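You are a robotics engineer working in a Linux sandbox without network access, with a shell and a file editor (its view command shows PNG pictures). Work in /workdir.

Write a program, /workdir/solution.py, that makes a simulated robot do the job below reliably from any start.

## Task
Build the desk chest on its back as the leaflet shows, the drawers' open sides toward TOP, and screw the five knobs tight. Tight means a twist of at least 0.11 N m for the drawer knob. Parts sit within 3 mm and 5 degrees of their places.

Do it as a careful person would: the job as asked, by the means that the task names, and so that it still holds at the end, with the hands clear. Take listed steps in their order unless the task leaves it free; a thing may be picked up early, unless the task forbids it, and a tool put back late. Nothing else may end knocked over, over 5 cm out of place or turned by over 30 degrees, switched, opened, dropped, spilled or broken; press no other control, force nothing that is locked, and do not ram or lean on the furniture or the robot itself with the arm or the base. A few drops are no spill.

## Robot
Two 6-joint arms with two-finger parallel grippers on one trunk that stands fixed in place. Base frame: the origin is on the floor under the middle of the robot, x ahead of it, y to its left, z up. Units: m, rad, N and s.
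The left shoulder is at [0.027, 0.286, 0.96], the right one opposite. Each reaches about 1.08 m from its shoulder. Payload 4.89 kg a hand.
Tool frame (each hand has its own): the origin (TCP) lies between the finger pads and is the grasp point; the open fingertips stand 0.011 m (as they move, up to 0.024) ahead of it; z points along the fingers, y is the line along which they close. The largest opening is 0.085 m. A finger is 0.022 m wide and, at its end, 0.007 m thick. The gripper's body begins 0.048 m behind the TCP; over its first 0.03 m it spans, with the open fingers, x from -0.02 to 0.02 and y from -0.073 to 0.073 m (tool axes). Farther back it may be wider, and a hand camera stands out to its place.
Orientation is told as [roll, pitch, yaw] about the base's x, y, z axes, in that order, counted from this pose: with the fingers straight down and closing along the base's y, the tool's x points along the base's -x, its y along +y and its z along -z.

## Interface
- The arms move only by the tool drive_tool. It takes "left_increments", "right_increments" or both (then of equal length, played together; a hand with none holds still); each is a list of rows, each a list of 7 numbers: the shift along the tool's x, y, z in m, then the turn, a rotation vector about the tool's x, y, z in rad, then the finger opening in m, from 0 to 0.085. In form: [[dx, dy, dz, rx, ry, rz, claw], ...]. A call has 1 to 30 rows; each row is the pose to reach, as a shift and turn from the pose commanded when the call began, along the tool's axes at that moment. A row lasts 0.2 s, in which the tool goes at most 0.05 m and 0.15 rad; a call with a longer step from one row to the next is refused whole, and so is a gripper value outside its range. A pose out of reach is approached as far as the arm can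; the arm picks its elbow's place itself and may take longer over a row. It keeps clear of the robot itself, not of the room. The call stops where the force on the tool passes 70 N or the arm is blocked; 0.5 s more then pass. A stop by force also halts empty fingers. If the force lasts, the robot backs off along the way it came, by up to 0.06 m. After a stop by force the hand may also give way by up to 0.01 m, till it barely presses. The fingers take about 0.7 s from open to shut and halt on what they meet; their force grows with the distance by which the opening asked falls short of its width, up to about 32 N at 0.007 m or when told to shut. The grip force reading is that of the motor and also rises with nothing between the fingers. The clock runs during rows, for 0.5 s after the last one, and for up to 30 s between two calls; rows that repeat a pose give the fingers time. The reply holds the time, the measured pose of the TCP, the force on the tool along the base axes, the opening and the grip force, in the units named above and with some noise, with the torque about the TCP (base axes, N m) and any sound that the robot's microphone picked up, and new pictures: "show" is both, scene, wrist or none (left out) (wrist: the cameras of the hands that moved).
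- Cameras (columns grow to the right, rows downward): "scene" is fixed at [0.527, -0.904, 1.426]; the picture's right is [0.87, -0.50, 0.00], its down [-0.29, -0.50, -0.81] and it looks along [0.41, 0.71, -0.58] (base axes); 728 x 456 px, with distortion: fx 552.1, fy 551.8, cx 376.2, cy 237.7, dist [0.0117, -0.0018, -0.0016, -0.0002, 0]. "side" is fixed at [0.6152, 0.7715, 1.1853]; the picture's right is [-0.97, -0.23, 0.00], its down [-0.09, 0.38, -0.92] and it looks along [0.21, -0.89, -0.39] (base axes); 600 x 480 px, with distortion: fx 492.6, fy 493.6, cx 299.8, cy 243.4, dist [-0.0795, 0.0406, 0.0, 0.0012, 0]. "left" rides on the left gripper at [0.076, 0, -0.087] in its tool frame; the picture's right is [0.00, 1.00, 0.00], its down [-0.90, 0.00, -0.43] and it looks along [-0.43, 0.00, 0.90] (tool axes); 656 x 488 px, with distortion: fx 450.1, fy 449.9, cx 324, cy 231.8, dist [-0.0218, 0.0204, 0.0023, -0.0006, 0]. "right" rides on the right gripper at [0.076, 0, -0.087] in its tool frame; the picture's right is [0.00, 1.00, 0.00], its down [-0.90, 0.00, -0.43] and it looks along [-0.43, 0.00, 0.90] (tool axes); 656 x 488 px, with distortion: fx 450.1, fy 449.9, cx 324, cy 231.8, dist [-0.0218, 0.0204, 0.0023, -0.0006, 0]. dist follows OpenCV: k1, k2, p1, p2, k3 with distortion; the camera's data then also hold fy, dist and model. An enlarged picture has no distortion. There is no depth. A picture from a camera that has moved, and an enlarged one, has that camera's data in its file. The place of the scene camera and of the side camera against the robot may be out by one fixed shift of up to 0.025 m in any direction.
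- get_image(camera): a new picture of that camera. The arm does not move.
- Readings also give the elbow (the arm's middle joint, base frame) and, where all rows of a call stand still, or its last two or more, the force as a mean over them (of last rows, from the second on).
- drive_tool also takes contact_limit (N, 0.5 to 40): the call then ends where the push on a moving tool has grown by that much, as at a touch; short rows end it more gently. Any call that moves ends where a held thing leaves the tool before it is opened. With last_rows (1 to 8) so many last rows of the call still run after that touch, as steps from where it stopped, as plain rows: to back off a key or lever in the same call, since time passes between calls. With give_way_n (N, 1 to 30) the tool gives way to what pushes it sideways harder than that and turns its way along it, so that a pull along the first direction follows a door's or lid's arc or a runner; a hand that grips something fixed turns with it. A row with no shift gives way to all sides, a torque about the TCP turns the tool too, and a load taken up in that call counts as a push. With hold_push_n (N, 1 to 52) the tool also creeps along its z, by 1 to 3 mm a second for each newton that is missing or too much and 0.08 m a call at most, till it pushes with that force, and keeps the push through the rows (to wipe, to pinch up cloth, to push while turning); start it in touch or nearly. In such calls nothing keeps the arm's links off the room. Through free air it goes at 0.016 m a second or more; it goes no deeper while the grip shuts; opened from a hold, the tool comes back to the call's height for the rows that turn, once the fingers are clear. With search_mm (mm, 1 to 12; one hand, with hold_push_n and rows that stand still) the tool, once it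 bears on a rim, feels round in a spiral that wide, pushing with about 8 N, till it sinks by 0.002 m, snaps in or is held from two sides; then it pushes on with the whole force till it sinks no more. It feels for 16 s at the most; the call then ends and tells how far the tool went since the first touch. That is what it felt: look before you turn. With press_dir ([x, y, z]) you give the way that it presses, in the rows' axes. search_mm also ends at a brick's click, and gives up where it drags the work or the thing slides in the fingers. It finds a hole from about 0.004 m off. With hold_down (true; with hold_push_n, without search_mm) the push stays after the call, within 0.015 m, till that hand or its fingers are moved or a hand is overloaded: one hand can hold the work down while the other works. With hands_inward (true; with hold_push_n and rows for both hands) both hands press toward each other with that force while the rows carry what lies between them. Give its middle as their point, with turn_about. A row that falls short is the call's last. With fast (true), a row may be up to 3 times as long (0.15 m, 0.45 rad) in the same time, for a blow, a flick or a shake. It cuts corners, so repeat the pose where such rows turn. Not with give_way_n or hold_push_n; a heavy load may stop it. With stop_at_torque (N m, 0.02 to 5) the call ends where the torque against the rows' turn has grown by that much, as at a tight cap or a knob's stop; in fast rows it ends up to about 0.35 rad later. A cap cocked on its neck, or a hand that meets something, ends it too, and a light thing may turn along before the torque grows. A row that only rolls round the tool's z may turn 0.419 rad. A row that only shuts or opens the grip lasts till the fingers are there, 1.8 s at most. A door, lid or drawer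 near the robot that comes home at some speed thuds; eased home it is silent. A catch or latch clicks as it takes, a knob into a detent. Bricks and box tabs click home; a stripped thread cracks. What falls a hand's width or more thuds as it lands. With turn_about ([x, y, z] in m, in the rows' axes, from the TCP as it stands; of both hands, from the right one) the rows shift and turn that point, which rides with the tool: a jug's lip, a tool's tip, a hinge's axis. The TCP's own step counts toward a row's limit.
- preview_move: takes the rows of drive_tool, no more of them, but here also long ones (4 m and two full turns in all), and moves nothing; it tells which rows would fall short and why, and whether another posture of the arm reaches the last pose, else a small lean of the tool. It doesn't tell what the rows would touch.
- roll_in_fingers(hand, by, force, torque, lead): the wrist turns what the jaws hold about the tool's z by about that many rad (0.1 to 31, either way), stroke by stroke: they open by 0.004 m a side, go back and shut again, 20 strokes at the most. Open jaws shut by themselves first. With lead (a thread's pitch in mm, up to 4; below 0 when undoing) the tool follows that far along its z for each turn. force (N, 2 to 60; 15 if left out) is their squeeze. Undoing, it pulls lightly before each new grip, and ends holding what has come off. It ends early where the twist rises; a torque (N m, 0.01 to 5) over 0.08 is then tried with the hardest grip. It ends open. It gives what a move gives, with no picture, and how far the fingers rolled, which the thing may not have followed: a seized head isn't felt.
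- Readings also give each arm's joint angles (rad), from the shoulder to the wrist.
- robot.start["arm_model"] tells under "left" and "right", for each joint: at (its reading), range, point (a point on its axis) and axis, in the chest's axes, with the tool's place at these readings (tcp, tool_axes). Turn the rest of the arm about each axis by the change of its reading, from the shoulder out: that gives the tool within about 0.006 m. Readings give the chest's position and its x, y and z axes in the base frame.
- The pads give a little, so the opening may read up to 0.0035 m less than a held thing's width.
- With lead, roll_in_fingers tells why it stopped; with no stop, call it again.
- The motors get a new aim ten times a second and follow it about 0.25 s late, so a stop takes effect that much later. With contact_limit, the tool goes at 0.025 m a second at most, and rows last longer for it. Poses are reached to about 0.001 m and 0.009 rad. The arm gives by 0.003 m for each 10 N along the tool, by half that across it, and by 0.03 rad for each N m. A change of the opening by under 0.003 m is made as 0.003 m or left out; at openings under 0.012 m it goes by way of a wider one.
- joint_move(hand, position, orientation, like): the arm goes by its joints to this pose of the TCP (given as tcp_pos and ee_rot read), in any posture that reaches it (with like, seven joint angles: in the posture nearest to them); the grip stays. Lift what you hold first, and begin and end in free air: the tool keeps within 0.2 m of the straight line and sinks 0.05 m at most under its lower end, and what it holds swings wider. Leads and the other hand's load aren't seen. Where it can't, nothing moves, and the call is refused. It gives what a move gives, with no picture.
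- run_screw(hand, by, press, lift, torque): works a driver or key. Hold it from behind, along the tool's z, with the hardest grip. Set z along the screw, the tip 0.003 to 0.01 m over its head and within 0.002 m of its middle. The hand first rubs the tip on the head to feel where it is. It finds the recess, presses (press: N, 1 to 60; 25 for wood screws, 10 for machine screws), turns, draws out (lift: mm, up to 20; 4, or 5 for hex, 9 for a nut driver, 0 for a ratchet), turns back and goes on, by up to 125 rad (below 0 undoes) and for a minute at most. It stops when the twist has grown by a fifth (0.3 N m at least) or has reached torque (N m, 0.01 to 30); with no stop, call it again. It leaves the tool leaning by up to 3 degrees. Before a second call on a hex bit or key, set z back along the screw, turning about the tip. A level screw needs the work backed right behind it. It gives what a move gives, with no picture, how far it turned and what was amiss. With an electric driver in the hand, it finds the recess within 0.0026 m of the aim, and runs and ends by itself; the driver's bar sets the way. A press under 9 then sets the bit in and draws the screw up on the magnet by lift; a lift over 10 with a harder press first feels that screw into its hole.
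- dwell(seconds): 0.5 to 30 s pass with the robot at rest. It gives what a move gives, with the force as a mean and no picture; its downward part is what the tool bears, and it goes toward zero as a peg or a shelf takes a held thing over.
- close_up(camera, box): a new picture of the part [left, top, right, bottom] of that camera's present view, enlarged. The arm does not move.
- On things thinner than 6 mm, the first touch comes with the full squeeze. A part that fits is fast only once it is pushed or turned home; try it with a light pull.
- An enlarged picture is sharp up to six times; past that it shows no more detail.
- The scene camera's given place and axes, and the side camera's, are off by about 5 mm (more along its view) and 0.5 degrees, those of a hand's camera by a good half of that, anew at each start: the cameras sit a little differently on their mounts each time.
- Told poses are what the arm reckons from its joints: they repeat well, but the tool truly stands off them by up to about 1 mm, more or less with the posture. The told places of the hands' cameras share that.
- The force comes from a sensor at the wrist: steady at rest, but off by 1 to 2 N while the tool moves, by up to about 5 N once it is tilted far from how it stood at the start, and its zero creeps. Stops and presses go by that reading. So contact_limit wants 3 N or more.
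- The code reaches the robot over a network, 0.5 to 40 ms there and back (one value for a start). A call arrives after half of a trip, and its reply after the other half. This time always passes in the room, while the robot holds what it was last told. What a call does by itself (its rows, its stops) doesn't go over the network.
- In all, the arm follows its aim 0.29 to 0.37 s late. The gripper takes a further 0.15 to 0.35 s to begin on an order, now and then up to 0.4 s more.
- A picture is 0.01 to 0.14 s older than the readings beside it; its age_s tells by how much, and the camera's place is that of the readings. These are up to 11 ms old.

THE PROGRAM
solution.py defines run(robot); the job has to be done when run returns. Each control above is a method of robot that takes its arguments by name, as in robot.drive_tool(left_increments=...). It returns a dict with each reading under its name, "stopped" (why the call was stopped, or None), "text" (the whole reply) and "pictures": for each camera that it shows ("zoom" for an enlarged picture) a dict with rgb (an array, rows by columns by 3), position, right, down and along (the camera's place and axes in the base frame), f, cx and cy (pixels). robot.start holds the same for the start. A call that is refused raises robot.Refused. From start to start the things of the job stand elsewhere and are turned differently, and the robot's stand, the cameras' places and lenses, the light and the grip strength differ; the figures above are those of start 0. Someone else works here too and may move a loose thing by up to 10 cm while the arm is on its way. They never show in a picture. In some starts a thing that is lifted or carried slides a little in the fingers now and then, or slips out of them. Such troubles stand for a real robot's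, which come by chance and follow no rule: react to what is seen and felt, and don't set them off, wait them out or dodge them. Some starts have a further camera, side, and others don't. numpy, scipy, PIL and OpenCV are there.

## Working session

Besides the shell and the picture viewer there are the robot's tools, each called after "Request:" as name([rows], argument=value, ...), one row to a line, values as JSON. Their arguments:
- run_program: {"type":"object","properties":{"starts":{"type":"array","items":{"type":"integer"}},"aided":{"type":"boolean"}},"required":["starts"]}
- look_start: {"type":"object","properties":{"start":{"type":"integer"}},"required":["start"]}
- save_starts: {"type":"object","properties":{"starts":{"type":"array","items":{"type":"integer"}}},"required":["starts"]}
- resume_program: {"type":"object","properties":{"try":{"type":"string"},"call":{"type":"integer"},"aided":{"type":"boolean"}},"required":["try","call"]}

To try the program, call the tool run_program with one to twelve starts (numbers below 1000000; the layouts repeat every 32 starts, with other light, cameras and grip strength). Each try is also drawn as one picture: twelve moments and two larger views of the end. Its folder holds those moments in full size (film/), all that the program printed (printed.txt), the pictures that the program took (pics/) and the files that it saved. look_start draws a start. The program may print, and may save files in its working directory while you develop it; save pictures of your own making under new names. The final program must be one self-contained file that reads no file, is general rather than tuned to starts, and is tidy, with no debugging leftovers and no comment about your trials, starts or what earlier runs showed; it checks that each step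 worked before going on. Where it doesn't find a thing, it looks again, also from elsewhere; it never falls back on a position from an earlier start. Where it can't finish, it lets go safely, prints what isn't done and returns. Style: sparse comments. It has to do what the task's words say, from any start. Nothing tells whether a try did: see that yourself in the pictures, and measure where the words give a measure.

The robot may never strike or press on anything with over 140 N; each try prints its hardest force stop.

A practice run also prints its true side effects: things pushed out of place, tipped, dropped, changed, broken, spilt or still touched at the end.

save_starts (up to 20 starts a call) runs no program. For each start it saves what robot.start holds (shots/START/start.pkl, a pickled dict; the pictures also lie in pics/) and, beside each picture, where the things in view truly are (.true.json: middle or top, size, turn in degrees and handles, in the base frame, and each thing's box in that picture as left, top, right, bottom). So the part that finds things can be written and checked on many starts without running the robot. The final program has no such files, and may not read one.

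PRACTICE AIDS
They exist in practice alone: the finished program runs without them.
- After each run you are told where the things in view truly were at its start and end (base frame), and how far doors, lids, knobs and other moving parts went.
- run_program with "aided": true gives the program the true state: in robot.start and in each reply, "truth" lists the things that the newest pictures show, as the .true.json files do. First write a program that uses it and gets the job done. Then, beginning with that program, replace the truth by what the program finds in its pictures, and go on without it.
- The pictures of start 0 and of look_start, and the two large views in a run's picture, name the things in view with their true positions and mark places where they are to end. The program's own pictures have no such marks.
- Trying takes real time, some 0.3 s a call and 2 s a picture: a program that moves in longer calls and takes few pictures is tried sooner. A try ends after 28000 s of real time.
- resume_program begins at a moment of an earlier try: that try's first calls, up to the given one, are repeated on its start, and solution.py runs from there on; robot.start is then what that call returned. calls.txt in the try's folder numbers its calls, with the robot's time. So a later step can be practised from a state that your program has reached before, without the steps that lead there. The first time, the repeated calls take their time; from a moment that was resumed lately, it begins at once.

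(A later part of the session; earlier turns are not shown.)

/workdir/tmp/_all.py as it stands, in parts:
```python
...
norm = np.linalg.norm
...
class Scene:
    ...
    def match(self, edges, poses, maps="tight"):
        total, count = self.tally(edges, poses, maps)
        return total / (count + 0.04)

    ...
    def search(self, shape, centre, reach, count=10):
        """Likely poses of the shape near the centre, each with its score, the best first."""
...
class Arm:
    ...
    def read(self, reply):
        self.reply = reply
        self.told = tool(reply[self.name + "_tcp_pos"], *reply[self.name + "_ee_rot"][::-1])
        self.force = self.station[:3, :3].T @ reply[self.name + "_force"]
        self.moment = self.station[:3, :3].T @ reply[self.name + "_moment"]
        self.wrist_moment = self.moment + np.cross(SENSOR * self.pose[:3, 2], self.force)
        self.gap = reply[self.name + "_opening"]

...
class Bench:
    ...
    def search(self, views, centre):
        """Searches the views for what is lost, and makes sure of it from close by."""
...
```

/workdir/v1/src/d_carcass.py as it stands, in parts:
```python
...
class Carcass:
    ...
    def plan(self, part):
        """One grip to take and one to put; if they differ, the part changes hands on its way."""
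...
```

```bash
cd /workdir && sed -n '108,133p;281,352p' runs/055_start120/log.txt | cut -c1-215
```

```text
    137 l t299 24 T[0.0101 0.3482 0.1232][-0.32  0.3   1.55] e [-0.1  0.2  0.1 -1.3  1.  -2.5] F [ 0.7 -1.3  0.7] M [0.17 0.07 0.  ] b0.04 g 0.0317 m0.114 
 last look d[0.  0.2 0. ][0 0 1]
    139 l t301 1 T[0.0101 0.3481 0.1233][-0.32  0.3   1.55] e [ 0.   0.1  0.2 -1.3  1.  -1.2] F [ 0.7 -1.3  0.9] M [ 0.18  0.08 -0.01] b0.04 g 0.0317 m0.114 
    140 l t303 10 T[0.0107 0.3293 0.0764][-0.32  0.3   1.55] e [ 0.2  0.4 -0.5 -1.3  1.  -1.2] F [ 0.4 -1.3  0.5] M [0.18 0.02 0.  ] b0.02 g 0.0317 m0.122 
    141 l t305 1 T[0.0105 0.3297 0.0772][-0.31  0.3   1.55] e [-0.   0.8  0.3 -1.3  2.9 -2. ] F [-0.3 -1.2  0.7] M [ 0.19  0.07 -0.01] b0.01 g 0.0120 m0.122 
    142 l t306 4 T[0.0104 0.3293 0.0951][-0.31  0.3   1.55] e [-0.1  0.4  0.2  0.7  2.  -1.6] F [ 0.1 -0.8 -1.7] M [ 0.09 -0.   -0.01] b-0.08 g 0.0120 m0.120 
    143 l t312 21 T[0.0583 0.0097 0.1918][-0.31  0.31  1.55] e [ 0.8  0.3 -0.6  3.2  0.7 -1.1] F [ 0.6 -1.2 -1.3] M [ 0.15  0.07 -0.02] b-0.06 g 0.0120 m0.014 
 regard 54 True s0.61/0.61 d[ 0.7  0.1 -0.6][0 1 1] TAKEN truth[0 0 0] y-90.0 t0
    146 l t314 1 T[0.058  0.0099 0.1712][-0.31  0.31  1.55] e [ 0.5  0.6 -0.6  3.9  0.7 -1.1] F [ 0.5 -1.3 -1. ] M [ 0.19  0.05 -0.02] b-0.07 g 0.0120 m0.019 
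    147 l t316 1 T[0.0571 0.0095 0.1715][-0.31  0.31  1.55] e [-0.4  0.2 -0.3 -5.1 -1.2 -0.4] F [ 0.7 -1.  -1.1] M [0.15 0.07 0.  ] b-0.08 g 0.0120 m0.021 
    148 l t318 6 T[0.0571 0.0094 0.1717][-0.31  0.31  1.55] e [-0.4  0.  -0.  -5.1 -1.1 -0.4] F [ 1.  -1.  -1.4] M [ 0.13  0.1  -0.02] b-0.08 g 0.0120 m0.021 
    149 l t320 7 T[0.0573 0.0091 0.1657][-0.32  0.31  1.55] e [-0.2 -0.2 -0.1 -7.1 -1.2 -0.4] F [ 1.1 -1.2 -0.8] M [ 0.14  0.09 -0.03] b-0.03 g 0.0120 m0.022 
    150 l t322 5 T[0.0572 0.0091 0.1644][-0.32  0.32  1.55] e [ -0.3  -0.2   0.6 -12.1   0.7  -0.1] F [ 0.7 -0.5  1.5] M [-0.1   0.11 -0.02] b0.25 g 0.0120 m0.023 
    151 l t328 26 T[0.0572 0.0093 0.1639][-0.31  0.32  1.55] e [-0.3 -0.   0.1 -8.1  1.6  0.5] F [-0.3 -0.8  0.5] M [ 0.06  0.22 -0.07] b0.07 g 0.0120 m0.022 
    152 l t334 26 T[0.0571 0.0086 0.1636][-0.31  0.31  1.55] e [-0.4 -0.7 -0.2 -5.1  0.7  0.9] F [ 0.2 -0.7 -1.3] M [0.11 0.11 0.  ] b-0.09 g 0.0120 m0.022 
    153 l t337 6 T[0.0571 0.0088 0.162 ][-0.31  0.31  1.55] e [-0.4 -0.5  0.2 -3.1 -1.2 -0.4] F [ 0.7 -0.8 -1.2] M [ 0.16  0.12 -0.02] b-0.12 g 0.0120 m0.023 
    154 l t338 5 T[0.0573 0.0086 0.1598][-0.31  0.31  1.55] e [-0.2 -0.7  0.  -3.1 -1.2 -0.4] F [ 0.4 -1.1 -1.1] M [0.19 0.08 0.01] b-0.10 g 0.0120 m0.023 
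 regard 56 True s0.59/0.60 d[-0.1 -0.  -0.2][ -1 -14   0] TAKEN truth[0 0 0] y-90.0 t1
    157 l t343 17 T[0.0582 0.0096 0.1265][-0.32  0.32  1.55] e [ 0.7  1.  48.7 -8.1 -1.2 -0.4] F [ 0.5  1.1 -0.7] M [0.19 0.03 0.02] b-0.38 g 0.0120 m0.029 in row 10 (left hand): the force on the tool changed by as 
    158 l t344 1 T[0.0576 0.0083 0.1277][-0.31  0.3   1.55] e [ 0.1 -0.3  0.2  1.9 -4.9  1.2] F [ 3.1  1.5 -1. ] M [ 0.31  0.02 -0.01] b-0.57 g 0.0120 m0.029 
    159 l t346 10 T[0.0579 0.0092 0.1261][-0.32  0.31  1.55] e [ 0.4  0.6 48.3 -3.1 -3.9  0.8] F [ 0.1  2.  -0.2] M [ 0.2   0.05 -0.04] b-0.48 g 0.0120 m0.029 in row 3 (left hand): the force on the tool changed by a
    160 l t347 1 T[0.0575 0.009  0.1263][-0.32  0.31  1.55] e [-0.   0.4 -0.8 -3.1 -5.8  1.6] F [ 0.9  2.5 -1.9] M [ 0.22 -0.04  0.05] b-0.66 g 0.0120 m0.030 
    161 l t348 1 T[0.0579 0.0078 0.1274][-0.31  0.31  1.55] e [ 0.3 -0.8  0.3 -3.1  2.5  1.1] F [ 0.5 -1.   0.4] M [ 0.11  0.04 -0.02] b0.05 g 0.0317 m0.027 
    162 l t350 5 T[0.0568 0.0277 0.1735][-0.31  0.31  1.55] e [-0.7 -0.1  0.3 -3.1  2.5  3.1] F [ 0.1 -1.4  0.4] M [ 0.17 -0.    0.01] b0.04 g 0.0317 m0.025 
    163 l t356 26 T[0.0025 0.0698 0.2908][-0.06 -0.12 -0.91] e [-0.7 -0.5 -0.2 -3.8  2.   4.7] F [-0.2 -0.6 -0. ] M [ 0.08 -0.03  0.01] b-0.01 g 0.0851 m0.044 
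    165 l t360 11 T[-0.031  -0.0084  0.2914][ 0.01 -0.13  0.09] e [-0.1 -0.7  0.3  2.4 -3.2  1.6] F [-0.2 -0.1 -0. ] M [ 0.03 -0.04  0.02] b-0.01 g 0.0851 m0.045 
    325 l t749 38 T[-0.2992  0.5962  0.0058][1.55 0.32 0.32] e [ 0.3  0.1 -0.2 -0.6 -1.3  2.7] F [ 2.9 -3.2  4.2] M [ 0.49  0.25 -0.14] b0.06 g 0.0221 m-1.000 
 last look d[-0.  0.  0.][0 0 0]
    327 l t751 1 T[-0.2993  0.5962  0.0061][1.55 0.32 0.32] e [ 0.2  0.1  0.1 -0.6 -1.3  2.3] F [ 3.  -2.8  4. ] M [ 0.47  0.23 -0.17] b0.07 g 0.0221 m-1.000 
    328 l t754 10 T[-0.2797  0.55    0.0061][1.55 0.32 0.32] e [ 0.2 -0.1  0.1 -1.5 -1.7  2.3] F [ 3.1 -3.2  3.7] M [ 0.43  0.24 -0.17] b0.06 g 0.0221 m-1.000 
    329 l t755 1 T[-0.2799  0.5502  0.0064][1.55 0.32 0.32] e [-0.   0.1  0.4 -1.5 -1.7  2.2] F [ 2.9 -2.2  5.5] M [ 0.47  0.25 -0.22] b0.04 g 0.0120 m-1.000 
    330 l t757 4 T[-0.2799  0.5504  0.0236][1.55 0.32 0.32] e [-0.1  0.3 -0.4  0.5  1.3  2.2] F [ 3.3 -3.   2.1] M [ 0.51  0.31 -0.22] b0.05 g 0.0120 m0.248 
    332 l t768 44 T[-0.0693 -0.0496  0.2015][ 0.31  0.31 -1.55] e [-0.8 -0.7  0.2  1.2 -3.  -1.5] F [-0.4  1.1 -1.6] M [-0.22 -0.05 -0.02] b-0.16 g 0.0120 m0.010 
 regard 127 False s0.47/0.53 d[-0.9 -0.1 -0.2][ 0 50  1] TAKEN truth[0 0 0] y90.0 t177
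    335 l t771 1 T[-0.0688 -0.0503  0.1804][ 0.35  0.35 -1.54] e [-0.3 -0.5  0.3 -0.4 -3.  -1.6] F [-0.6  1.6 -1.5] M [-0.28 -0.07 -0.05] b-0.16 g 0.0120 m0.008 
    336 l t773 6 T[-0.0689 -0.0502  0.1805][ 0.35  0.35 -1.54] e [-0.4 -0.3  0.4 -0.4 -3.  -1.6] F [-0.5  1.3 -1.4] M [-0.24 -0.07 -0.04] b-0.16 g 0.0120 m0.008 
    337 l t776 7 T[-0.0692 -0.0507  0.1752][ 0.35  0.34 -1.54] e [-0.7 -0.9  1.  -2.4 -4.8 -0.5] F [0.2 2.6 1.1] M [-0.4  -0.07  0.02] b0.01 g 0.0120 m0.010 
    338 l t782 26 T[-0.0695 -0.0499  0.1743][ 0.35  0.34 -1.54] e [-1.  -0.1  0.1 -2.4 -3.  -1.6] F [-0.4  1.7 -0.3] M [-0.3  -0.04 -0.01] b-0.10 g 0.0120 m0.011 
    339 l t784 6 T[-0.0693 -0.0498  0.1733][ 0.35  0.34 -1.54] e [-0.8  0.   1.1 -2.4 -3.  -1.6] F [-0.8  2.8  1.2] M [-0.36 -0.04 -0.05] b0.08 g 0.0120 m0.011 
    340 l t790 26 T[-0.0692 -0.05    0.1723][ 0.35  0.35 -1.54] e [-0.7 -0.2  0.1 -0.4 -3.  -1.6] F [-0.5  1.4 -1.1] M [-0.28 -0.05 -0.01] b-0.17 g 0.0120 m0.011 
    341 l t792 6 T[-0.0686 -0.0499  0.1715][ 0.35  0.34 -1.54] e [-0.1 -0.1  1.4 -2.4 -3.  -1.6] F [-1.1  2.9  1.1] M [-0.36 -0.1  -0.07] b0.09 g 0.0120 m0.011 
    342 l t798 26 T[-0.0691 -0.0502  0.1703][ 0.35  0.35 -1.55] e [-0.6 -0.4  0.1 -2.4 -1.2 -2.8] F [-0.6  1.4 -0.9] M [-0.3   0.02 -0.04] b-0.17 g 0.0120 m0.011 
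    343 l t800 5 T[-0.069  -0.05    0.1694][ 0.35  0.35 -1.55] e [-0.5 -0.2  1.3 -2.4 -1.2 -2.8] F [-0.4  2.9  0.8] M [-0.32  0.02 -0.03] b0.11 g 0.0120 m0.011 
    344 l t806 26 T[-0.0691 -0.0502  0.1689][ 0.35  0.35 -1.55] e [-0.6 -0.4  0.7 -2.4 -1.2 -2.8] F [-0.9  1.6 -0.2] M [-0.34  0.01 -0.06] b-0.14 g 0.0120 m0.011 
 regard 129 False s0.39/0.54 d[-2.   0.   0.1][  0 107   0] TAKEN truth[0 0 1] y90.0 t174
    347 l t812 5 T[-0.0689 -0.0506  0.1878][ 0.35  0.35 -1.54] e [-0.4 -0.8 -0.3 -0.4 -3.  -1.6] F [-0.3  1.2 -1.9] M [-0.19 -0.05 -0.05] b-0.15 g 0.0120 m0.006 
    348 l t812 1 T[-0.068  -0.0513  0.1835][ 0.4   0.39 -1.54] e [ -1.    0.3   4.3 -50.6  -7.2  -4.3] F [-0.5  1.2 -2. ] M [-0.18 -0.07 -0.04] b-0.17 g 0.0120 m0.000 
    349 l t814 1 T[-0.0693 -0.0502  0.1821][ 0.41  0.4  -1.54] e [ -2.3   1.4   2.9 -39.6  -4.6  -3.8] F [-0.6  2.  -1.3] M [-0.32 -0.07 -0.05] b-0.16 g 0.0120 m0.000 
    350 l t815 1 T[-0.0696 -0.0499  0.1811][ 0.41  0.4  -1.53] e [ -2.6   1.7   1.9 -35.6  -2.9  -2.8] F [ 0.   1.7 -1.2] M [-0.31 -0.01 -0.01] b-0.18 g 0.0120 m-0.000 
    351 l t816 1 T[-0.0703 -0.0498  0.1793][ 0.42  0.41 -1.53] e [ -3.3   1.8   0.1 -20.6  -7.2  -4.4] F [-0.7  1.9 -1.6] M [-0.31 -0.08 -0.03] b-0.19 g 0.0120 m-0.000 
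    352 l t817 1 T[-0.0703 -0.0495  0.1797][ 0.42  0.41 -1.53] e [ -3.3   2.1   0.5 -22.6  -7.2  -4.4] F [-0.2  1.7 -1.1] M [-0.32 -0.02  0.01] b-0.19 g 0.0120 m0.000 
    353 l t818 1 T[-0.0701 -0.0485  0.1793][ 0.43  0.41 -1.53] e [ -3.1   3.1   0.1 -17.6  -7.1  -6.4] F [-0.3  1.7 -1.6] M [-0.28 -0.03 -0.02] b-0.19 g 0.0120 m0.000 
    354 l t820 6 T[-0.0701 -0.0485  0.1793][ 0.43  0.41 -1.53] e [ -3.1   3.1   0.1 -17.6  -7.1  -6.4] F [-0.5  1.7 -1.4] M [-0.3  -0.05 -0.04] b-0.19 g 0.0120 m0.000 
    355 l t822 7 T[-0.0703 -0.0493  0.1742][ 0.42  0.41 -1.53] e [ -3.3   2.3   1.  -17.6  -4.6  -2.8] F [-0.2  2.   0.3] M [-0.34 -0.04 -0.02] b-0.07 g 0.0120 m0.000 
    356 l t828 26 T[-0.07   -0.0488  0.1733][ 0.43  0.42 -1.53] e [ -3.    2.8   0.1 -15.6  -5.4  -5.4] F [-0.4  1.6 -1.3] M [-0.28 -0.05 -0.03] b-0.18 g 0.0120 m0.001 
    357 l t830 5 T[-0.0697 -0.049   0.1725][ 0.42  0.41 -1.53] e [ -2.7   2.6   1.3 -19.6  -4.6  -3.8] F [-0.7  3.1  1.4] M [-0.41 -0.05 -0.05] b0.08 g 0.0120 m0.001 
    358 l t836 26 T[-0.0705 -0.0494  0.1714][ 0.42  0.41 -1.53] e [ -3.5   2.2   0.2 -16.6  -5.4  -3.4] F [-0.2  1.5 -1.5] M [-0.25 -0.02 -0.02] b-0.17 g 0.0120 m0.001 
    359 l t838 5 T[-0.0705 -0.0491  0.1696][ 0.42  0.41 -1.53] e [ -3.5   2.5   0.4 -17.6  -5.4  -3.4] F [ 0.2  1.9 -0.7] M [-0.26 -0.03 -0.  ] b-0.07 g 0.0120 m0.002 
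    360 l t844 26 T[-0.0703 -0.0493  0.1692][ 0.42  0.41 -1.53] e [ -3.3   2.3  -0.  -16.6  -5.4  -4.4] F [-0.1  1.2 -1.8] M [-0.18 -0.02 -0.03] b-0.16 g 0.0120 m0.002 
    361 l t846 5 T[-0.0698 -0.0492  0.1683][ 0.42  0.42 -1.53] e [ -2.8   2.4   1.1 -17.6  -3.7  -3.3] F [-0.5  2.6  1. ] M [-0.34 -0.03 -0.06] b0.06 g 0.0120 m0.001 
    362 l t852 26 T[-0.0702 -0.0496  0.1672][ 0.42  0.41 -1.53] e [ -3.2   2.   -0.  -16.6  -5.4  -3.4] F [-0.4  1.7 -1.6] M [-0.25 -0.03 -0.04] b-0.16 g 0.0120 m0.002 
 regard 131 False s0.39/0.53 d[-3.  -0.1 -0. ][ 0 98  0] TAKEN truth[0 1 0] y90.0 t173
    365 l t856 6 T[-0.0709 -0.0482  0.1875][ 0.43  0.41 -1.53] e [ -3.9   3.4   0.3 -17.6 -11.4  -8. ] F [-0.3  2.  -1.7] M [-0.28 -0.03 -0.06] b-0.16 g 0.0120 m0.000 
    366 l t857 1 T[-0.0713 -0.048   0.1864][ 0.43  0.41 -1.53] e [  -1.3    6.2    8.7 -112.8   -9.3   -8.4] F [-0.5  1.3 -1.6] M [-0.2  -0.05 -0.05] b-0.16 g 0.0120 m0.000 
    367 l t858 1 T[-0.0719 -0.0488  0.1849][ 0.45  0.42 -1.53] e [ -1.9   5.4   7.2 -96.8 -15.3  -8.4] F [-0.5  1.5 -1.4] M [-0.27 -0.04 -0.05] b-0.19 g 0.0120 m-0.000 
    368 l t859 1 T[-0.0733 -0.0485  0.1844][ 0.46  0.43 -1.53] e [ -3.3   5.7   6.7 -87.8 -15.9 -11.1] F [ 0.1  1.6 -1.4] M [-0.25  0.01 -0.  ] b-0.16 g 0.0120 m0.001 
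    369 l t860 1 T[-0.074  -0.0482  0.1824][ 0.46  0.43 -1.53] e [ -4.    6.    4.7 -80.8 -12.6  -9.8] F [-0.4  2.  -1.5] M [-0.3  -0.05 -0.04] b-0.17 g 0.0120 m-0.000 
    370 l t862 1 T[-0.0746 -0.0478  0.1814][ 0.47  0.44 -1.53] e [ -4.6   6.4   3.7 -68.8 -16.7  -9.8] F [-0.6  1.8 -1.3] M [-0.29 -0.07 -0.07] b-0.18 g 0.0120 m0.000 
    371 l t862 1 T[-0.0746 -0.0477  0.1811][ 0.48  0.44 -1.53] e [ -4.6   6.5   3.4 -63.8 -18.3 -13. ] F [-0.7  1.6 -0.9] M [-0.3  -0.06 -0.07] b-0.18 g 0.0120 m0.000 
    372 l t864 6 T[-0.0746 -0.0477  0.1811][ 0.48  0.44 -1.53] e [ -4.6   6.5   3.4 -63.8 -18.2 -13. ] F [-0.8  1.9 -0.9] M [-0.33 -0.07 -0.08] b-0.17 g 0.0120 m0.000 
    373 l t867 7 T[-0.0747 -0.0478  0.1749][ 0.47  0.45 -1.53] e [ -4.7   6.4   3.2 -61.8 -14.2 -10.1] F [-0.5  1.5 -1.1] M [-0.27 -0.06 -0.06] b-0.18 g 0.0120 m0.000 
    374 l t869 5 T[-0.0744 -0.0481  0.1736][ 0.47  0.45 -1.53] e [ -4.4   6.1   3.9 -61.8 -14.2 -10.1] F [-0.5  1.8 -1.5] M [-0.27 -0.05 -0.06] b-0.17 g 0.0120 m0.000 
    375 l t870 5 T[-0.0748 -0.0488  0.1709][ 0.47  0.45 -1.53] e [ -4.8   5.4   3.2 -61.8 -14.2 -10.1] F [-0.3  1.8 -1.4] M [-0.27 -0.04 -0.03] b-0.17 g 0.0120 m0.001 
    376 l t872 5 T[-0.0748 -0.0487  0.1698][ 0.47  0.45 -1.53] e [ -4.8   5.5   4.1 -62.8 -14.2 -10.1] F [-0.7  2.4 -0.4] M [-0.32 -0.04 -0.07] b-0.06 g 0.0120 m0.001 
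    377 l t878 26 T[-0.0749 -0.0489  0.169 ][ 0.47  0.45 -1.53] e [ -4.9   5.3   3.3 -61.8 -15.   -9.7] F [-0.5  1.4 -1.5] M [-0.24 -0.06 -0.05] b-0.19 g 0.0120 m0.001 
 regard 133 False s0.52/0.52 d[-0.1 -0.1  0.4][ 0 25  0] TAKEN truth[0 1 0] y89.0 t175
    380 l t882 5 T[-0.075  -0.0466  0.1887][ 0.48  0.44 -1.53] e [ -5.    7.6   3.  -64.8 -18.3 -13. ] F [-0.2  1.6 -1.9] M [-0.25 -0.03 -0.02] b-0.21 g 0.0120 m-0.000 
    381 l t884 1 T[-0.0744 -0.0447  0.1808][ 0.5   0.46 -1.52] e [ -5.9   7.9   3.5 -63.5 -22.  -14.4] F [-0.5  1.6 -1.3] M [-0.28 -0.06 -0.04] b-0.20 g 0.0120 m-0.000 
    382 l t885 1 T[-0.075  -0.0451  0.1801][ 0.5   0.46 -1.52] e [ -6.5   7.5   2.8 -63.5 -22.  -14.4] F [-0.3  1.8 -0.8] M [-0.34 -0.03 -0.04] b-0.19 g 0.0120 m0.000 
    383 l t886 1 T[-0.0749 -0.0451  0.1802][ 0.5   0.46 -1.52] e [ -6.4   7.5   2.9 -63.5 -22.  -14.4] F [-0.5  1.9 -1.4] M [-0.3  -0.05 -0.05] b-0.19 g 0.0120 m0.000 
    384 l t887 1 T[-0.0749 -0.0451  0.1802][ 0.5   0.46 -1.52] e [ -6.4   7.5   2.9 -63.5 -22.  -14.4] F [-0.3  1.9 -1.3] M [-0.31 -0.03 -0.04] b-0.19 g 0.0120 m0.000 
    385 l t888 1 T[-0.0749 -0.0451  0.1802][ 0.5   0.46 -1.52] e [ -6.4   7.5   2.9 -63.5 -22.  -14.4] F [-0.5  1.7 -1.1] M [-0.3  -0.05 -0.06] b-0.19 g 0.0120 m0.000 
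    386 l t889 1 T[-0.0749 -0.0451  0.1802][ 0.5   0.46 -1.52] e [ -6.4   7.5   2.9 -63.5 -22.  -14.4] F [-0.5  1.8 -1.1] M [-0.31 -0.06 -0.06] b-0.19 g 0.0120 m0.000 
    387 l t891 6 T[-0.0749 -0.0451  0.1802][ 0.5   0.46 -1.52] e [ -6.4   7.5   2.9 -63.5 -22.  -14.4] F [-0.2  1.7 -1.3] M [-0.28 -0.02 -0.03] b-0.19 g 0.0120 m0.000 
    388 l t893 7 T[-0.0745 -0.0451  0.1736][ 0.5   0.46 -1.52] e [ -6.    7.5   2.3 -63.5 -22.  -14.4] F [-0.3  1.8 -1.2] M [-0.3  -0.02 -0.04] b-0.19 g 0.0120 m0.001 
    389 l t895 5 T[-0.0741 -0.0455  0.1723][ 0.5   0.46 -1.52] e [ -5.6   7.1   3.  -63.5 -22.  -14.4] F [-0.3  1.5 -1.5] M [-0.24 -0.01 -0.04] b-0.19 g 0.0120 m0.001 
    390 l t897 5 T[-0.0746 -0.0458  0.1701][ 0.5   0.46 -1.52] e [ -6.1   6.8   2.8 -63.5 -22.  -14.4] F [ 0.   1.4 -1.7] M [-0.22  0.02 -0.02] b-0.20 g 0.0120 m0.002 
    391 l t899 5 T[-0.0741 -0.0462  0.169 ][ 0.5   0.46 -1.52] e [ -5.6   6.4   3.7 -65.5 -22.  -14.4] F [-0.4  2.3  0.1] M [-0.37 -0.01 -0.03] b-0.09 g 0.0120 m0.002 
    392 l t905 26 T[-0.0747 -0.0457  0.1683][ 0.5   0.46 -1.52] e [ -6.2   6.9   3.  -65.5 -22.  -14.4] F [-0.5  1.5 -0.2] M [-0.37 -0.01 -0.06] b-0.21 g 0.0120 m0.003 
 regard 135 True s0.55/0.55 d[ 0.  -0.   0.1][ 0 16  0] TAKEN truth[0 1 0] y89.0 t175
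    395 l t909 17 T[-0.0755 -0.0449  0.1468][ 0.5   0.46 -1.52] e [ -0.8   0.8  63.5 -60.5 -23.6 -15.6] F [-0.8  1.6  2.2] M [-0.19 -0.02 -0.09] b0.18 g 0.0120 m0.008 in row 7 (left hand): the force on the tool chan
    396 l t910 1 T[-0.0806 -0.0403  0.1478][ 0.5   0.46 -1.52] e [ -5.9   5.4  -0.  -63.5 -22.  -14.4] F [ 0.2  1.7 -1.2] M [-0.25  0.05 -0.  ] b-0.15 g 0.0120 m0.015 
    397 l t912 13 T[-0.0809 -0.0398  0.1455][ 0.51  0.46 -1.52] e [ -0.3   0.5  62.2 -56.5 -24.4 -13.3] F [-0.1  2.   0.6] M [-0.17 -0.03 -0.06] b0.12 g 0.0120 m0.015 in row 4 (left hand): the force on the tool chan
    398 l t913 1 T[-0.0854 -0.0374  0.1476][ 0.5   0.45 -1.53] e [ -4.8   2.9   1.1 -69.6 -27.5 -22.5] F [ 1.  -4.9  0. ] M [-0.41 -0.18 -0.34] b-1.00 g 0.0120 m0.023 
    399 l t914 1 T[-0.0857 -0.0375  0.1476][ 0.5   0.45 -1.53] e [ -5.1   2.7   1.1 -70.5 -26.  -21.3] F [-0.3  2.   0.5] M [-0.22 -0.04 -0.05] b0.06 g 0.0317 m0.023 
    400 l t916 5 T[-0.0892 -0.0615  0.1871][ 0.49  0.45 -1.53] e [ -8.6  10.    1.6 -70.5 -22.  -16.3] F [-0.6  1.3  0.4] M [-0.16 -0.04 -0.04] b0.03 g 0.0317 m-0.000 
    401 l t920 11 T[-0.1254  0.0884  0.2831][-0.11 -0.17 -0.98] e [ -7.1  15.   -8.  -63.3 -23.6 -12.1] F [-0.  -1.3  0.1] M [ 0.17 -0.01  0.01] b-0.02 g 0.0851 m0.175 
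    403 l t923 12 T[-0.1626  0.01    0.288 ][-0.05 -0.14  0.02] e [ -5.4  12.1  -3.  -50.1 -11.5 -10. ] F [-0.6 -0.4  0.5] M [ 0.06 -0.11  0.01] b-0.03 g 0.0851 m0.170 
```

```bash
cd /workdir && n=$(grep -n "054_home" runs/050_start102/log.txt | cut -d: -f1); sed -n "$((n-22)),$((n+2))p" runs/050_start102/log.txt | cut -c1-200; cat > tmp/sl.py <<'EOF'
import glob,re
# slides that ended far from home
for log in sorted(glob.glob('runs/05*/log.txt')):
    L=open(log).read().split('\n'); plan=''
    for i,l in enumerate(L):
        if l.startswith('PLAN'): plan=l
        if l.startswith(' regard') and ' True ' in l and 'knob' not in plan:
            blk=[]
            for m in L[i+1:i+5]:
                if not m.startswith('    '): break
                blk.append(m)
            st=[m for m in blk if 'force on the tool' in m]
            if st and i>3 and 'regard' not in L[i-3]:
                e=[float(re.search(r' e \[\s*\S+\s+\S+\s+(\S+)',m.replace('[ ','['))[1]) for m in st]
                if e[0]>9 and 'T[' not in plan.split('->')[-1]: print(log[5:-8],i,plan.split()[1],plan.split('->')[-1],e,[re.search(r' b(\S+)',m)[1] for m in st])
EOF
python3 tmp/sl.py
```

```text
    138 l t246 10 T[0.0092 0.3323 0.0744][-0.42  0.41  1.53] e [ 0.6  0.1 -0.1 -1.9  2.1 -0.8] F [ 0.8 -0.2  0.6] M [-0.02  0.14 -0.06] b0.09 g 0.0215 m0.122 
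    139 l t248 1 T[0.0091 0.3322 0.0744][-0.41  0.41  1.53] e [ 0.4  0.  -0.1 -1.9  3.9  0.2] F [ 0.4 -0.3  0.8] M [ 0.03  0.14 -0.06] b0.07 g 0.0119 m0.122 
    140 l t249 4 T[0.0089 0.332  0.092 ][-0.41  0.41  1.53] e [ 0.2 -0.3 -0.5 -1.9  3.9  0.2] F [ 0.6  0.  -1.6] M [-0.05  0.11 -0.07] b-0.07 g 0.0119 m0.120 
    141 l t254 21 T[0.0575 0.0117 0.1912][-0.42  0.41  1.53] e [-0.  -0.2 -0.2 -2.8 -2.1  0.6] F [ 1.2  0.1 -1. ] M [-0.04  0.19 -0.11] b-0.05 g 0.0119 m0.014 
 regard 50 True s0.63/0.63 d[-1.2 -0.3  0.6][ 0  8 -1] TAKEN truth[0 0 1] y-90.0 t0
    144 l t256 1 T[0.0576 0.0126 0.1691][-0.42  0.42  1.53] e [ 0.1 -0.2 -0.2 -2.  -0.3 -0.4] F [ 0.8 -0.5 -1.2] M [ 0.03  0.14 -0.06] b-0.06 g 0.0119 m0.019 
    145 l t258 6 T[0.0575 0.0128 0.1693][-0.42  0.42  1.53] e [-0.   0.  -0.  -1.9 -0.3 -0.5] F [ 0.7 -0.5 -1.4] M [ 0.02  0.13 -0.05] b-0.06 g 0.0119 m0.019 
    146 l t260 8 T[0.0576 0.0125 0.1635][-0.42  0.42  1.53] e [ 0.1 -0.3  0.2  2.  -1.2 -1.9] F [ 1.1 -0.5 -0.1] M [ 0.15  0.06 -0.1 ] b-0.10 g 0.0119 m0.019 
    147 l t261 5 T[0.0576 0.0127 0.1619][-0.43  0.43  1.53] e [  0.1  -0.1   0.6 -11.   -0.3  -0.4] F [0.5 0.2 0.9] M [-0.35  0.09 -0.06] b0.39 g 0.0119 m0.021 
    148 l t267 26 T[0.0572 0.0129 0.1616][-0.42  0.42  1.53] e [-0.3  0.1  0.3 -5.  -2.1  0.6] F [0.9 0.  0. ] M [-0.14  0.12 -0.05] b0.14 g 0.0119 m0.021 
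    149 l t273 26 T[0.0573 0.0125 0.1614][-0.42  0.42  1.53] e [-0.2 -0.3  0.1 -2.  -0.3 -0.4] F [ 1.1 -0.2 -0.9] M [ 0.01  0.13 -0.1 ] b-0.05 g 0.0119 m0.020 
    150 l t275 5 T[0.0575 0.0127 0.1596][-0.42  0.42  1.53] e [-0.  -0.1  0.3  0.  -0.3 -0.4] F [ 0.9 -0.2 -1.1] M [ 0.01  0.15 -0.08] b-0.07 g 0.0119 m0.020 
    151 l t277 6 T[0.0576 0.0126 0.1569][-0.42  0.42  1.53] e [ 0.1 -0.2 -0.4  0.  -0.3 -0.4] F [ 0.9 -0.2 -1.3] M [-0.    0.13 -0.07] b-0.07 g 0.0119 m0.021 
 regard 52 True s0.62/0.62 d[ 0.5 -0.4 -0.3][  0 -13  -2] TAKEN truth[0 0 1] y-90.0 t1
    154 l t280 17 T[0.0581 0.0137 0.1099][-0.41  0.41  1.53] e [ 0.6  1.  34.6  8.  -0.3 -0.4] F [-0.   1.9 -1.7] M [ 0.27  0.14 -0.06] b-0.63 g 0.0119 m0.027 in row 12 (left hand): the force on the t
    155 l t281 1 T[0.0574 0.0136 0.1108][-0.41  0.41  1.53] e [-0.1  0.9 -0.1  8.  -2.1  0.6] F [ 2.8  2.1 -2.8] M [ 0.24  0.05 -0.03] b-0.71 g 0.0119 m0.028 
    156 l t283 8 T[0.0583 0.0148 0.1072][-0.41  0.41  1.53] e [ 0.8  1.2 31.9 10.  -2.1  0.6] F [ 0.2  3.3 -1.3] M [ 0.27  0.1  -0.07] b-0.78 g 0.0119 m0.027 in row 4 (left hand): the force on the too
    157 l t284 1 T[0.0578 0.0147 0.1074][-0.41  0.41  1.53] e [ 0.3  1.1 -0.8  9.  -2.1  1.6] F [ 2.9  1.8 -2.1] M [0.28 0.06 0.  ] b-0.66 g 0.0119 m0.028 
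    158 l t285 1 T[0.0578 0.0139 0.1082][-0.42  0.42  1.53] e [ 0.3  0.3 -0.   0.1 -2.   1.5] F [ 0.  -0.4  0.4] M [-0.01  0.04 -0.03] b0.09 g 0.0325 m0.028 
    159 l t287 5 T[0.0573 0.0391 0.151 ][-0.42  0.42  1.53] e [-0.2  0.2 -0.3  0.1 -2.   1.5] F [ 0.9 -1.  -0.2] M [ 0.02  0.15 -0.09] b0.09 g 0.0325 m0.030 
    160 l t293 30 T[0.0065 0.0726 0.2909][-0.06 -0.12 -0.95] e [ 0.2  0.2 -0.1 -2.5  1.2 -1.1] F [-0.7 -0.3  0.1] M [-0.01 -0.08  0.03] b-0.03 g 0.0853 m0.024 
    162 l t296 11 T[-0.0312 -0.004   0.2915][ 0.01 -0.12  0.04] e [-0.1 -0.   0.4  5.6  2.8  0. ] F [0.7 0.2 0.8] M [-0.05  0.14  0.03] b0.03 g 0.0853 m0.024 
 check 054_home_l floor seated s0.34 vis0.49 d[ 1.4 -1.7  0.8][-19 -13  -4] truth[-1  7 15] y-90.0 t9
    164 l t298 1 T[-0.0311 -0.0039  0.2916][ 0.01 -0.12  0.04] e [ 0.   0.1  0.4  3.9  2.  -1. ] F [0.5 0.  0.7] M [-0.03  0.11  0.03] b0.03 g 0.0853 m0.024 
ADVANCE call 164 open 17
050_start102 125 floor  floor [34.6, 31.9] ['-0.63', '-0.78']
050_start96 192 side  left side [11.9] ['0.04']
050_start96 349 side  left side [12.5] ['0.03']
050_start96 510 side  left side [11.6] ['-0.09']
050_start96 654 side  left side [13.2] ['-0.03']
050_start96 802 side  left side [11.5] ['-0.01']
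050_start96 954 side  left side [11.8] ['0.15']
050_start96 1107 side  left side [12.8] ['-0.05']
050_start99 360 foot  left foot [33.8] ['0.19']
055_start120 124 floor  floor [48.7, 48.3] ['-0.38', '-0.48']
055_start120 343 top  top [63.5, 62.2] ['0.18', '0.12']
```

```bash
cd /workdir && cat > tmp/sc.py <<'EOF'
import glob,re,collections,numpy as np
D=collections.defaultdict(list)
for log in sorted(glob.glob('runs/0[45]*/log.txt')):
    for l in open(log):
        m=re.match(r' search \d+_close_. (.*?) \[.*?\] \[(0\.\d+).*truth\[(.*?)\]',l)
        if m:
            e=np.linalg.norm(np.array(m[3].split(),float)); D[m[1].split()[-1] if m[1] not in('floor','top','shelf') else 'board',bool(e<9)].append(float(m[2]))
for k in sorted(D): print(k,sorted(D[k])[-60:] if not k[1] else sorted(D[k])[:25],len(D[k]))
EOF
python3 tmp/sc.py; grep -n "settle" src/[e-j]_*.py; cat src/i_knobs.py
```

```text
('board', False) [0.22, 0.27, 0.28, 0.33, 0.34, 0.35, 0.35, 0.38, 0.41, 0.43] 10
('board', True) [0.53, 0.67, 0.68, 0.69, 0.7, 0.71, 0.72, 0.72, 0.74, 0.74] 10
('divider', False) [0.51, 0.53, 0.54] 3
('divider', True) [0.68, 0.71] 2
('drawer', False) [0.3, 0.38, 0.44, 0.49, 0.52] 5
('drawer', True) [0.55, 0.56, 0.57, 0.58, 0.58, 0.61, 0.62, 0.65, 0.65, 0.66, 0.67, 0.67, 0.67, 0.69, 0.69, 0.7, 0.7, 0.7, 0.71, 0.71, 0.72, 0.72, 0.72, 0.73, 0.73] 46
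('foot', True) [0.69] 1
('knob', False) [0.48, 0.49, 0.51, 0.51, 0.54, 0.56, 0.58, 0.59, 0.6, 0.61, 0.62, 0.68, 0.73, 0.75, 0.75] 15
('knob', True) [0.43, 0.51, 0.58, 0.59, 0.62, 0.63, 0.67, 0.68, 0.69, 0.72, 0.72, 0.75] 12
('side', False) [0.17, 0.2, 0.22, 0.23, 0.23, 0.23, 0.24, 0.25, 0.25, 0.27, 0.28, 0.28, 0.28, 0.3, 0.3, 0.31, 0.33, 0.37, 0.37, 0.39, 0.39, 0.4, 0.4, 0.41, 0.41, 0.43, 0.44, 0.44, 0.45, 0.45, 0.45, 0.46, 0.46, 0.5] 34
('side', True) [0.47, 0.5, 0.51, 0.59, 0.64, 0.64, 0.64, 0.65, 0.66, 0.66, 0.67, 0.67, 0.67, 0.68, 0.68, 0.69, 0.7, 0.71] 18
src/h_moves.py:111:    arm.settle(shifted(T, z=guide + 0.004), lever)
src/i_knobs.py:25:        arm.settle(shifted(top, z=0.004) @ arm.hold)


# ---------------------------------------------------------------- the knobs

LEAD = 0.001
LOOSE = KNOB_WIDTH + SLACK
TIGHT = 0.11


def set_on(bench, arm, home):
    """Feels the drawer's front with the knob, then lowers the knob until it sinks over the stud."""
    beside = home @ frame(-0.016 * X)
    bring(bench, arm, shifted(beside, z=0.003))
    arm.move(shifted(beside, z=0.007) @ arm.hold, step=0.01)
    if not arm.move(shifted(beside, z=-0.008) @ arm.hold, step=0.002, contact_limit=5):
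        raise Trouble("a knob does not touch the drawer")
    arm.hold = shifted(arm.hold, z=(arm.pose @ inv(arm.hold))[2, 3] - home[2, 3])
    arm.move(*(shifted(T, z=STUD + 0.008) @ arm.hold for T in (beside, home)), step=0.01, stay=2)
    scene, knob = Scene([arm.look()], bench.known(arm.load)), arm.pose @ inv(arm.hold)
    seen = scene.refine(KNOB, knob, (0.002, 0, 0, 0, 0, 0), slacks=(12, 8, 5, 3, 2))
    if scene.match(KNOB.edges, seen) > 0.3:
        arm.hold = inv(seen) @ arm.pose
    for x, y in NUDGES * 0.8:
        top = shifted(home, x, y, STUD)
        arm.settle(shifted(top, z=0.004) @ arm.hold)
        arm.move(shifted(top, z=-0.0045) @ arm.hold, step=0.0012, stay=3)
        if (arm.pose @ inv(arm.hold))[2, 3] < top[2, 3] - 0.0015:
            return
        arm.move(shifted(top, z=0.005) @ arm.hold)
    raise Trouble("a knob does not find its stud")


def tighten(arm, pose_at, yaw):
    """With the fingers round the seated knob, turns it in small steps until it clearly bears enough torque."""
    free, twists = [], []
    for _ in range(5):
        arm.rest(3)
        free.append(arm.moment[2])
    arm.grip(0)
    for step in range(1, 16):
        arm.drive([pose_at(yaw - 0.035 * step)] * 3)
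        twists.append(arm.moment[2] - np.mean(free))
        if any(np.sum(twists[-count:]) / count > TIGHT + margin for count, margin in ((2, 0.1), (5, 0.05), (10, 0.02))):
            return True
    return False


def screw(arm, home, usual_hold, low, high):
    """Turns the knob down stroke by stroke between the two yaws; tells whether it got tight."""
    x, y, start = place(arm.pose @ inv(arm.hold))
    turn = 0.0

    def pose_at(yaw, ahead=0.0):
        return upright((x, y, max(home[2, 3], start - (turn + ahead) * LEAD / 2 / PI) - 0.001), yaw) @ arm.hold

    def yaw_now():
        return (low + high) / 2 + wrap(yaw_of(arm.pose @ inv(arm.hold)) - (low + high) / 2)

    def arc(start, end, swing):
        return np.linspace(start, end, 2 + int(abs(end - start) / swing))[1:]

    while turn < 55 and abs(arm.gap - KNOB_WIDTH) < 0.003:
        first, free = yaw_now(), arm.moment[2]
        yaws = arc(first, low, 0.14 if turn + first - low < 33 else 0.1)
        stopped = arm.drive([pose_at(yaw, first - yaw) for yaw in yaws], stop_at_torque=0.16) or arm.moment[2] - free > 0.1
        last = yaw_now()
        turn += max(first - last, 0.3)
        arm.hold = usual_hold
        back = [arm.goal] + [shifted(pose_at(yaw), z=0.001) for yaw in arc(last, high, 0.3)]
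        arm.drive(back + back[-1:] * 3, claw=[LOOSE] * (len(back) + 2) + [LOOSE if stopped else 0], fast=True)
        if stopped and tighten(arm, pose_at, high):
            return True
    return False


def screw_on(bench, thing, plan):
    arm = bench.clear_for(plan.take.arm)
    low, high = sweep(arm, plan.seat.pose, plan.take.hold, bench.boxes(thing))
    begun = guided(thing, plan.seat)
    stud = place(thing.pose if begun else plan.seat.pose) * (1, 1, 0) + RIM * Z
    if norm((stud - place(thing.pose))[:2]) > 0.025:
        stud = bench.locate_stud(arm, plan.seat)
    if stud is None:
        raise Trouble(f"the stud for the {plan.seat.name} is not to be seen")
    home = upright(stud + KNOB.height / 2 * Z, np.clip(arm.heading(stud), low + 0.5, high))
    if begun:
        pose = shifted(home, z=max(thing.pose[2, 3] - home[2, 3], 0))
        take(bench, thing, plan.take._replace(pose=pose, tool=pose @ plan.take.hold), lift=False)
    else:
        take(bench, thing, plan.take)
        set_on(bench, arm, home)
    tight = screw(arm, home, plan.take.hold, low, high)
    let_go(bench, arm)
    if not tight:
        raise Trouble("a knob does not get tight")
```

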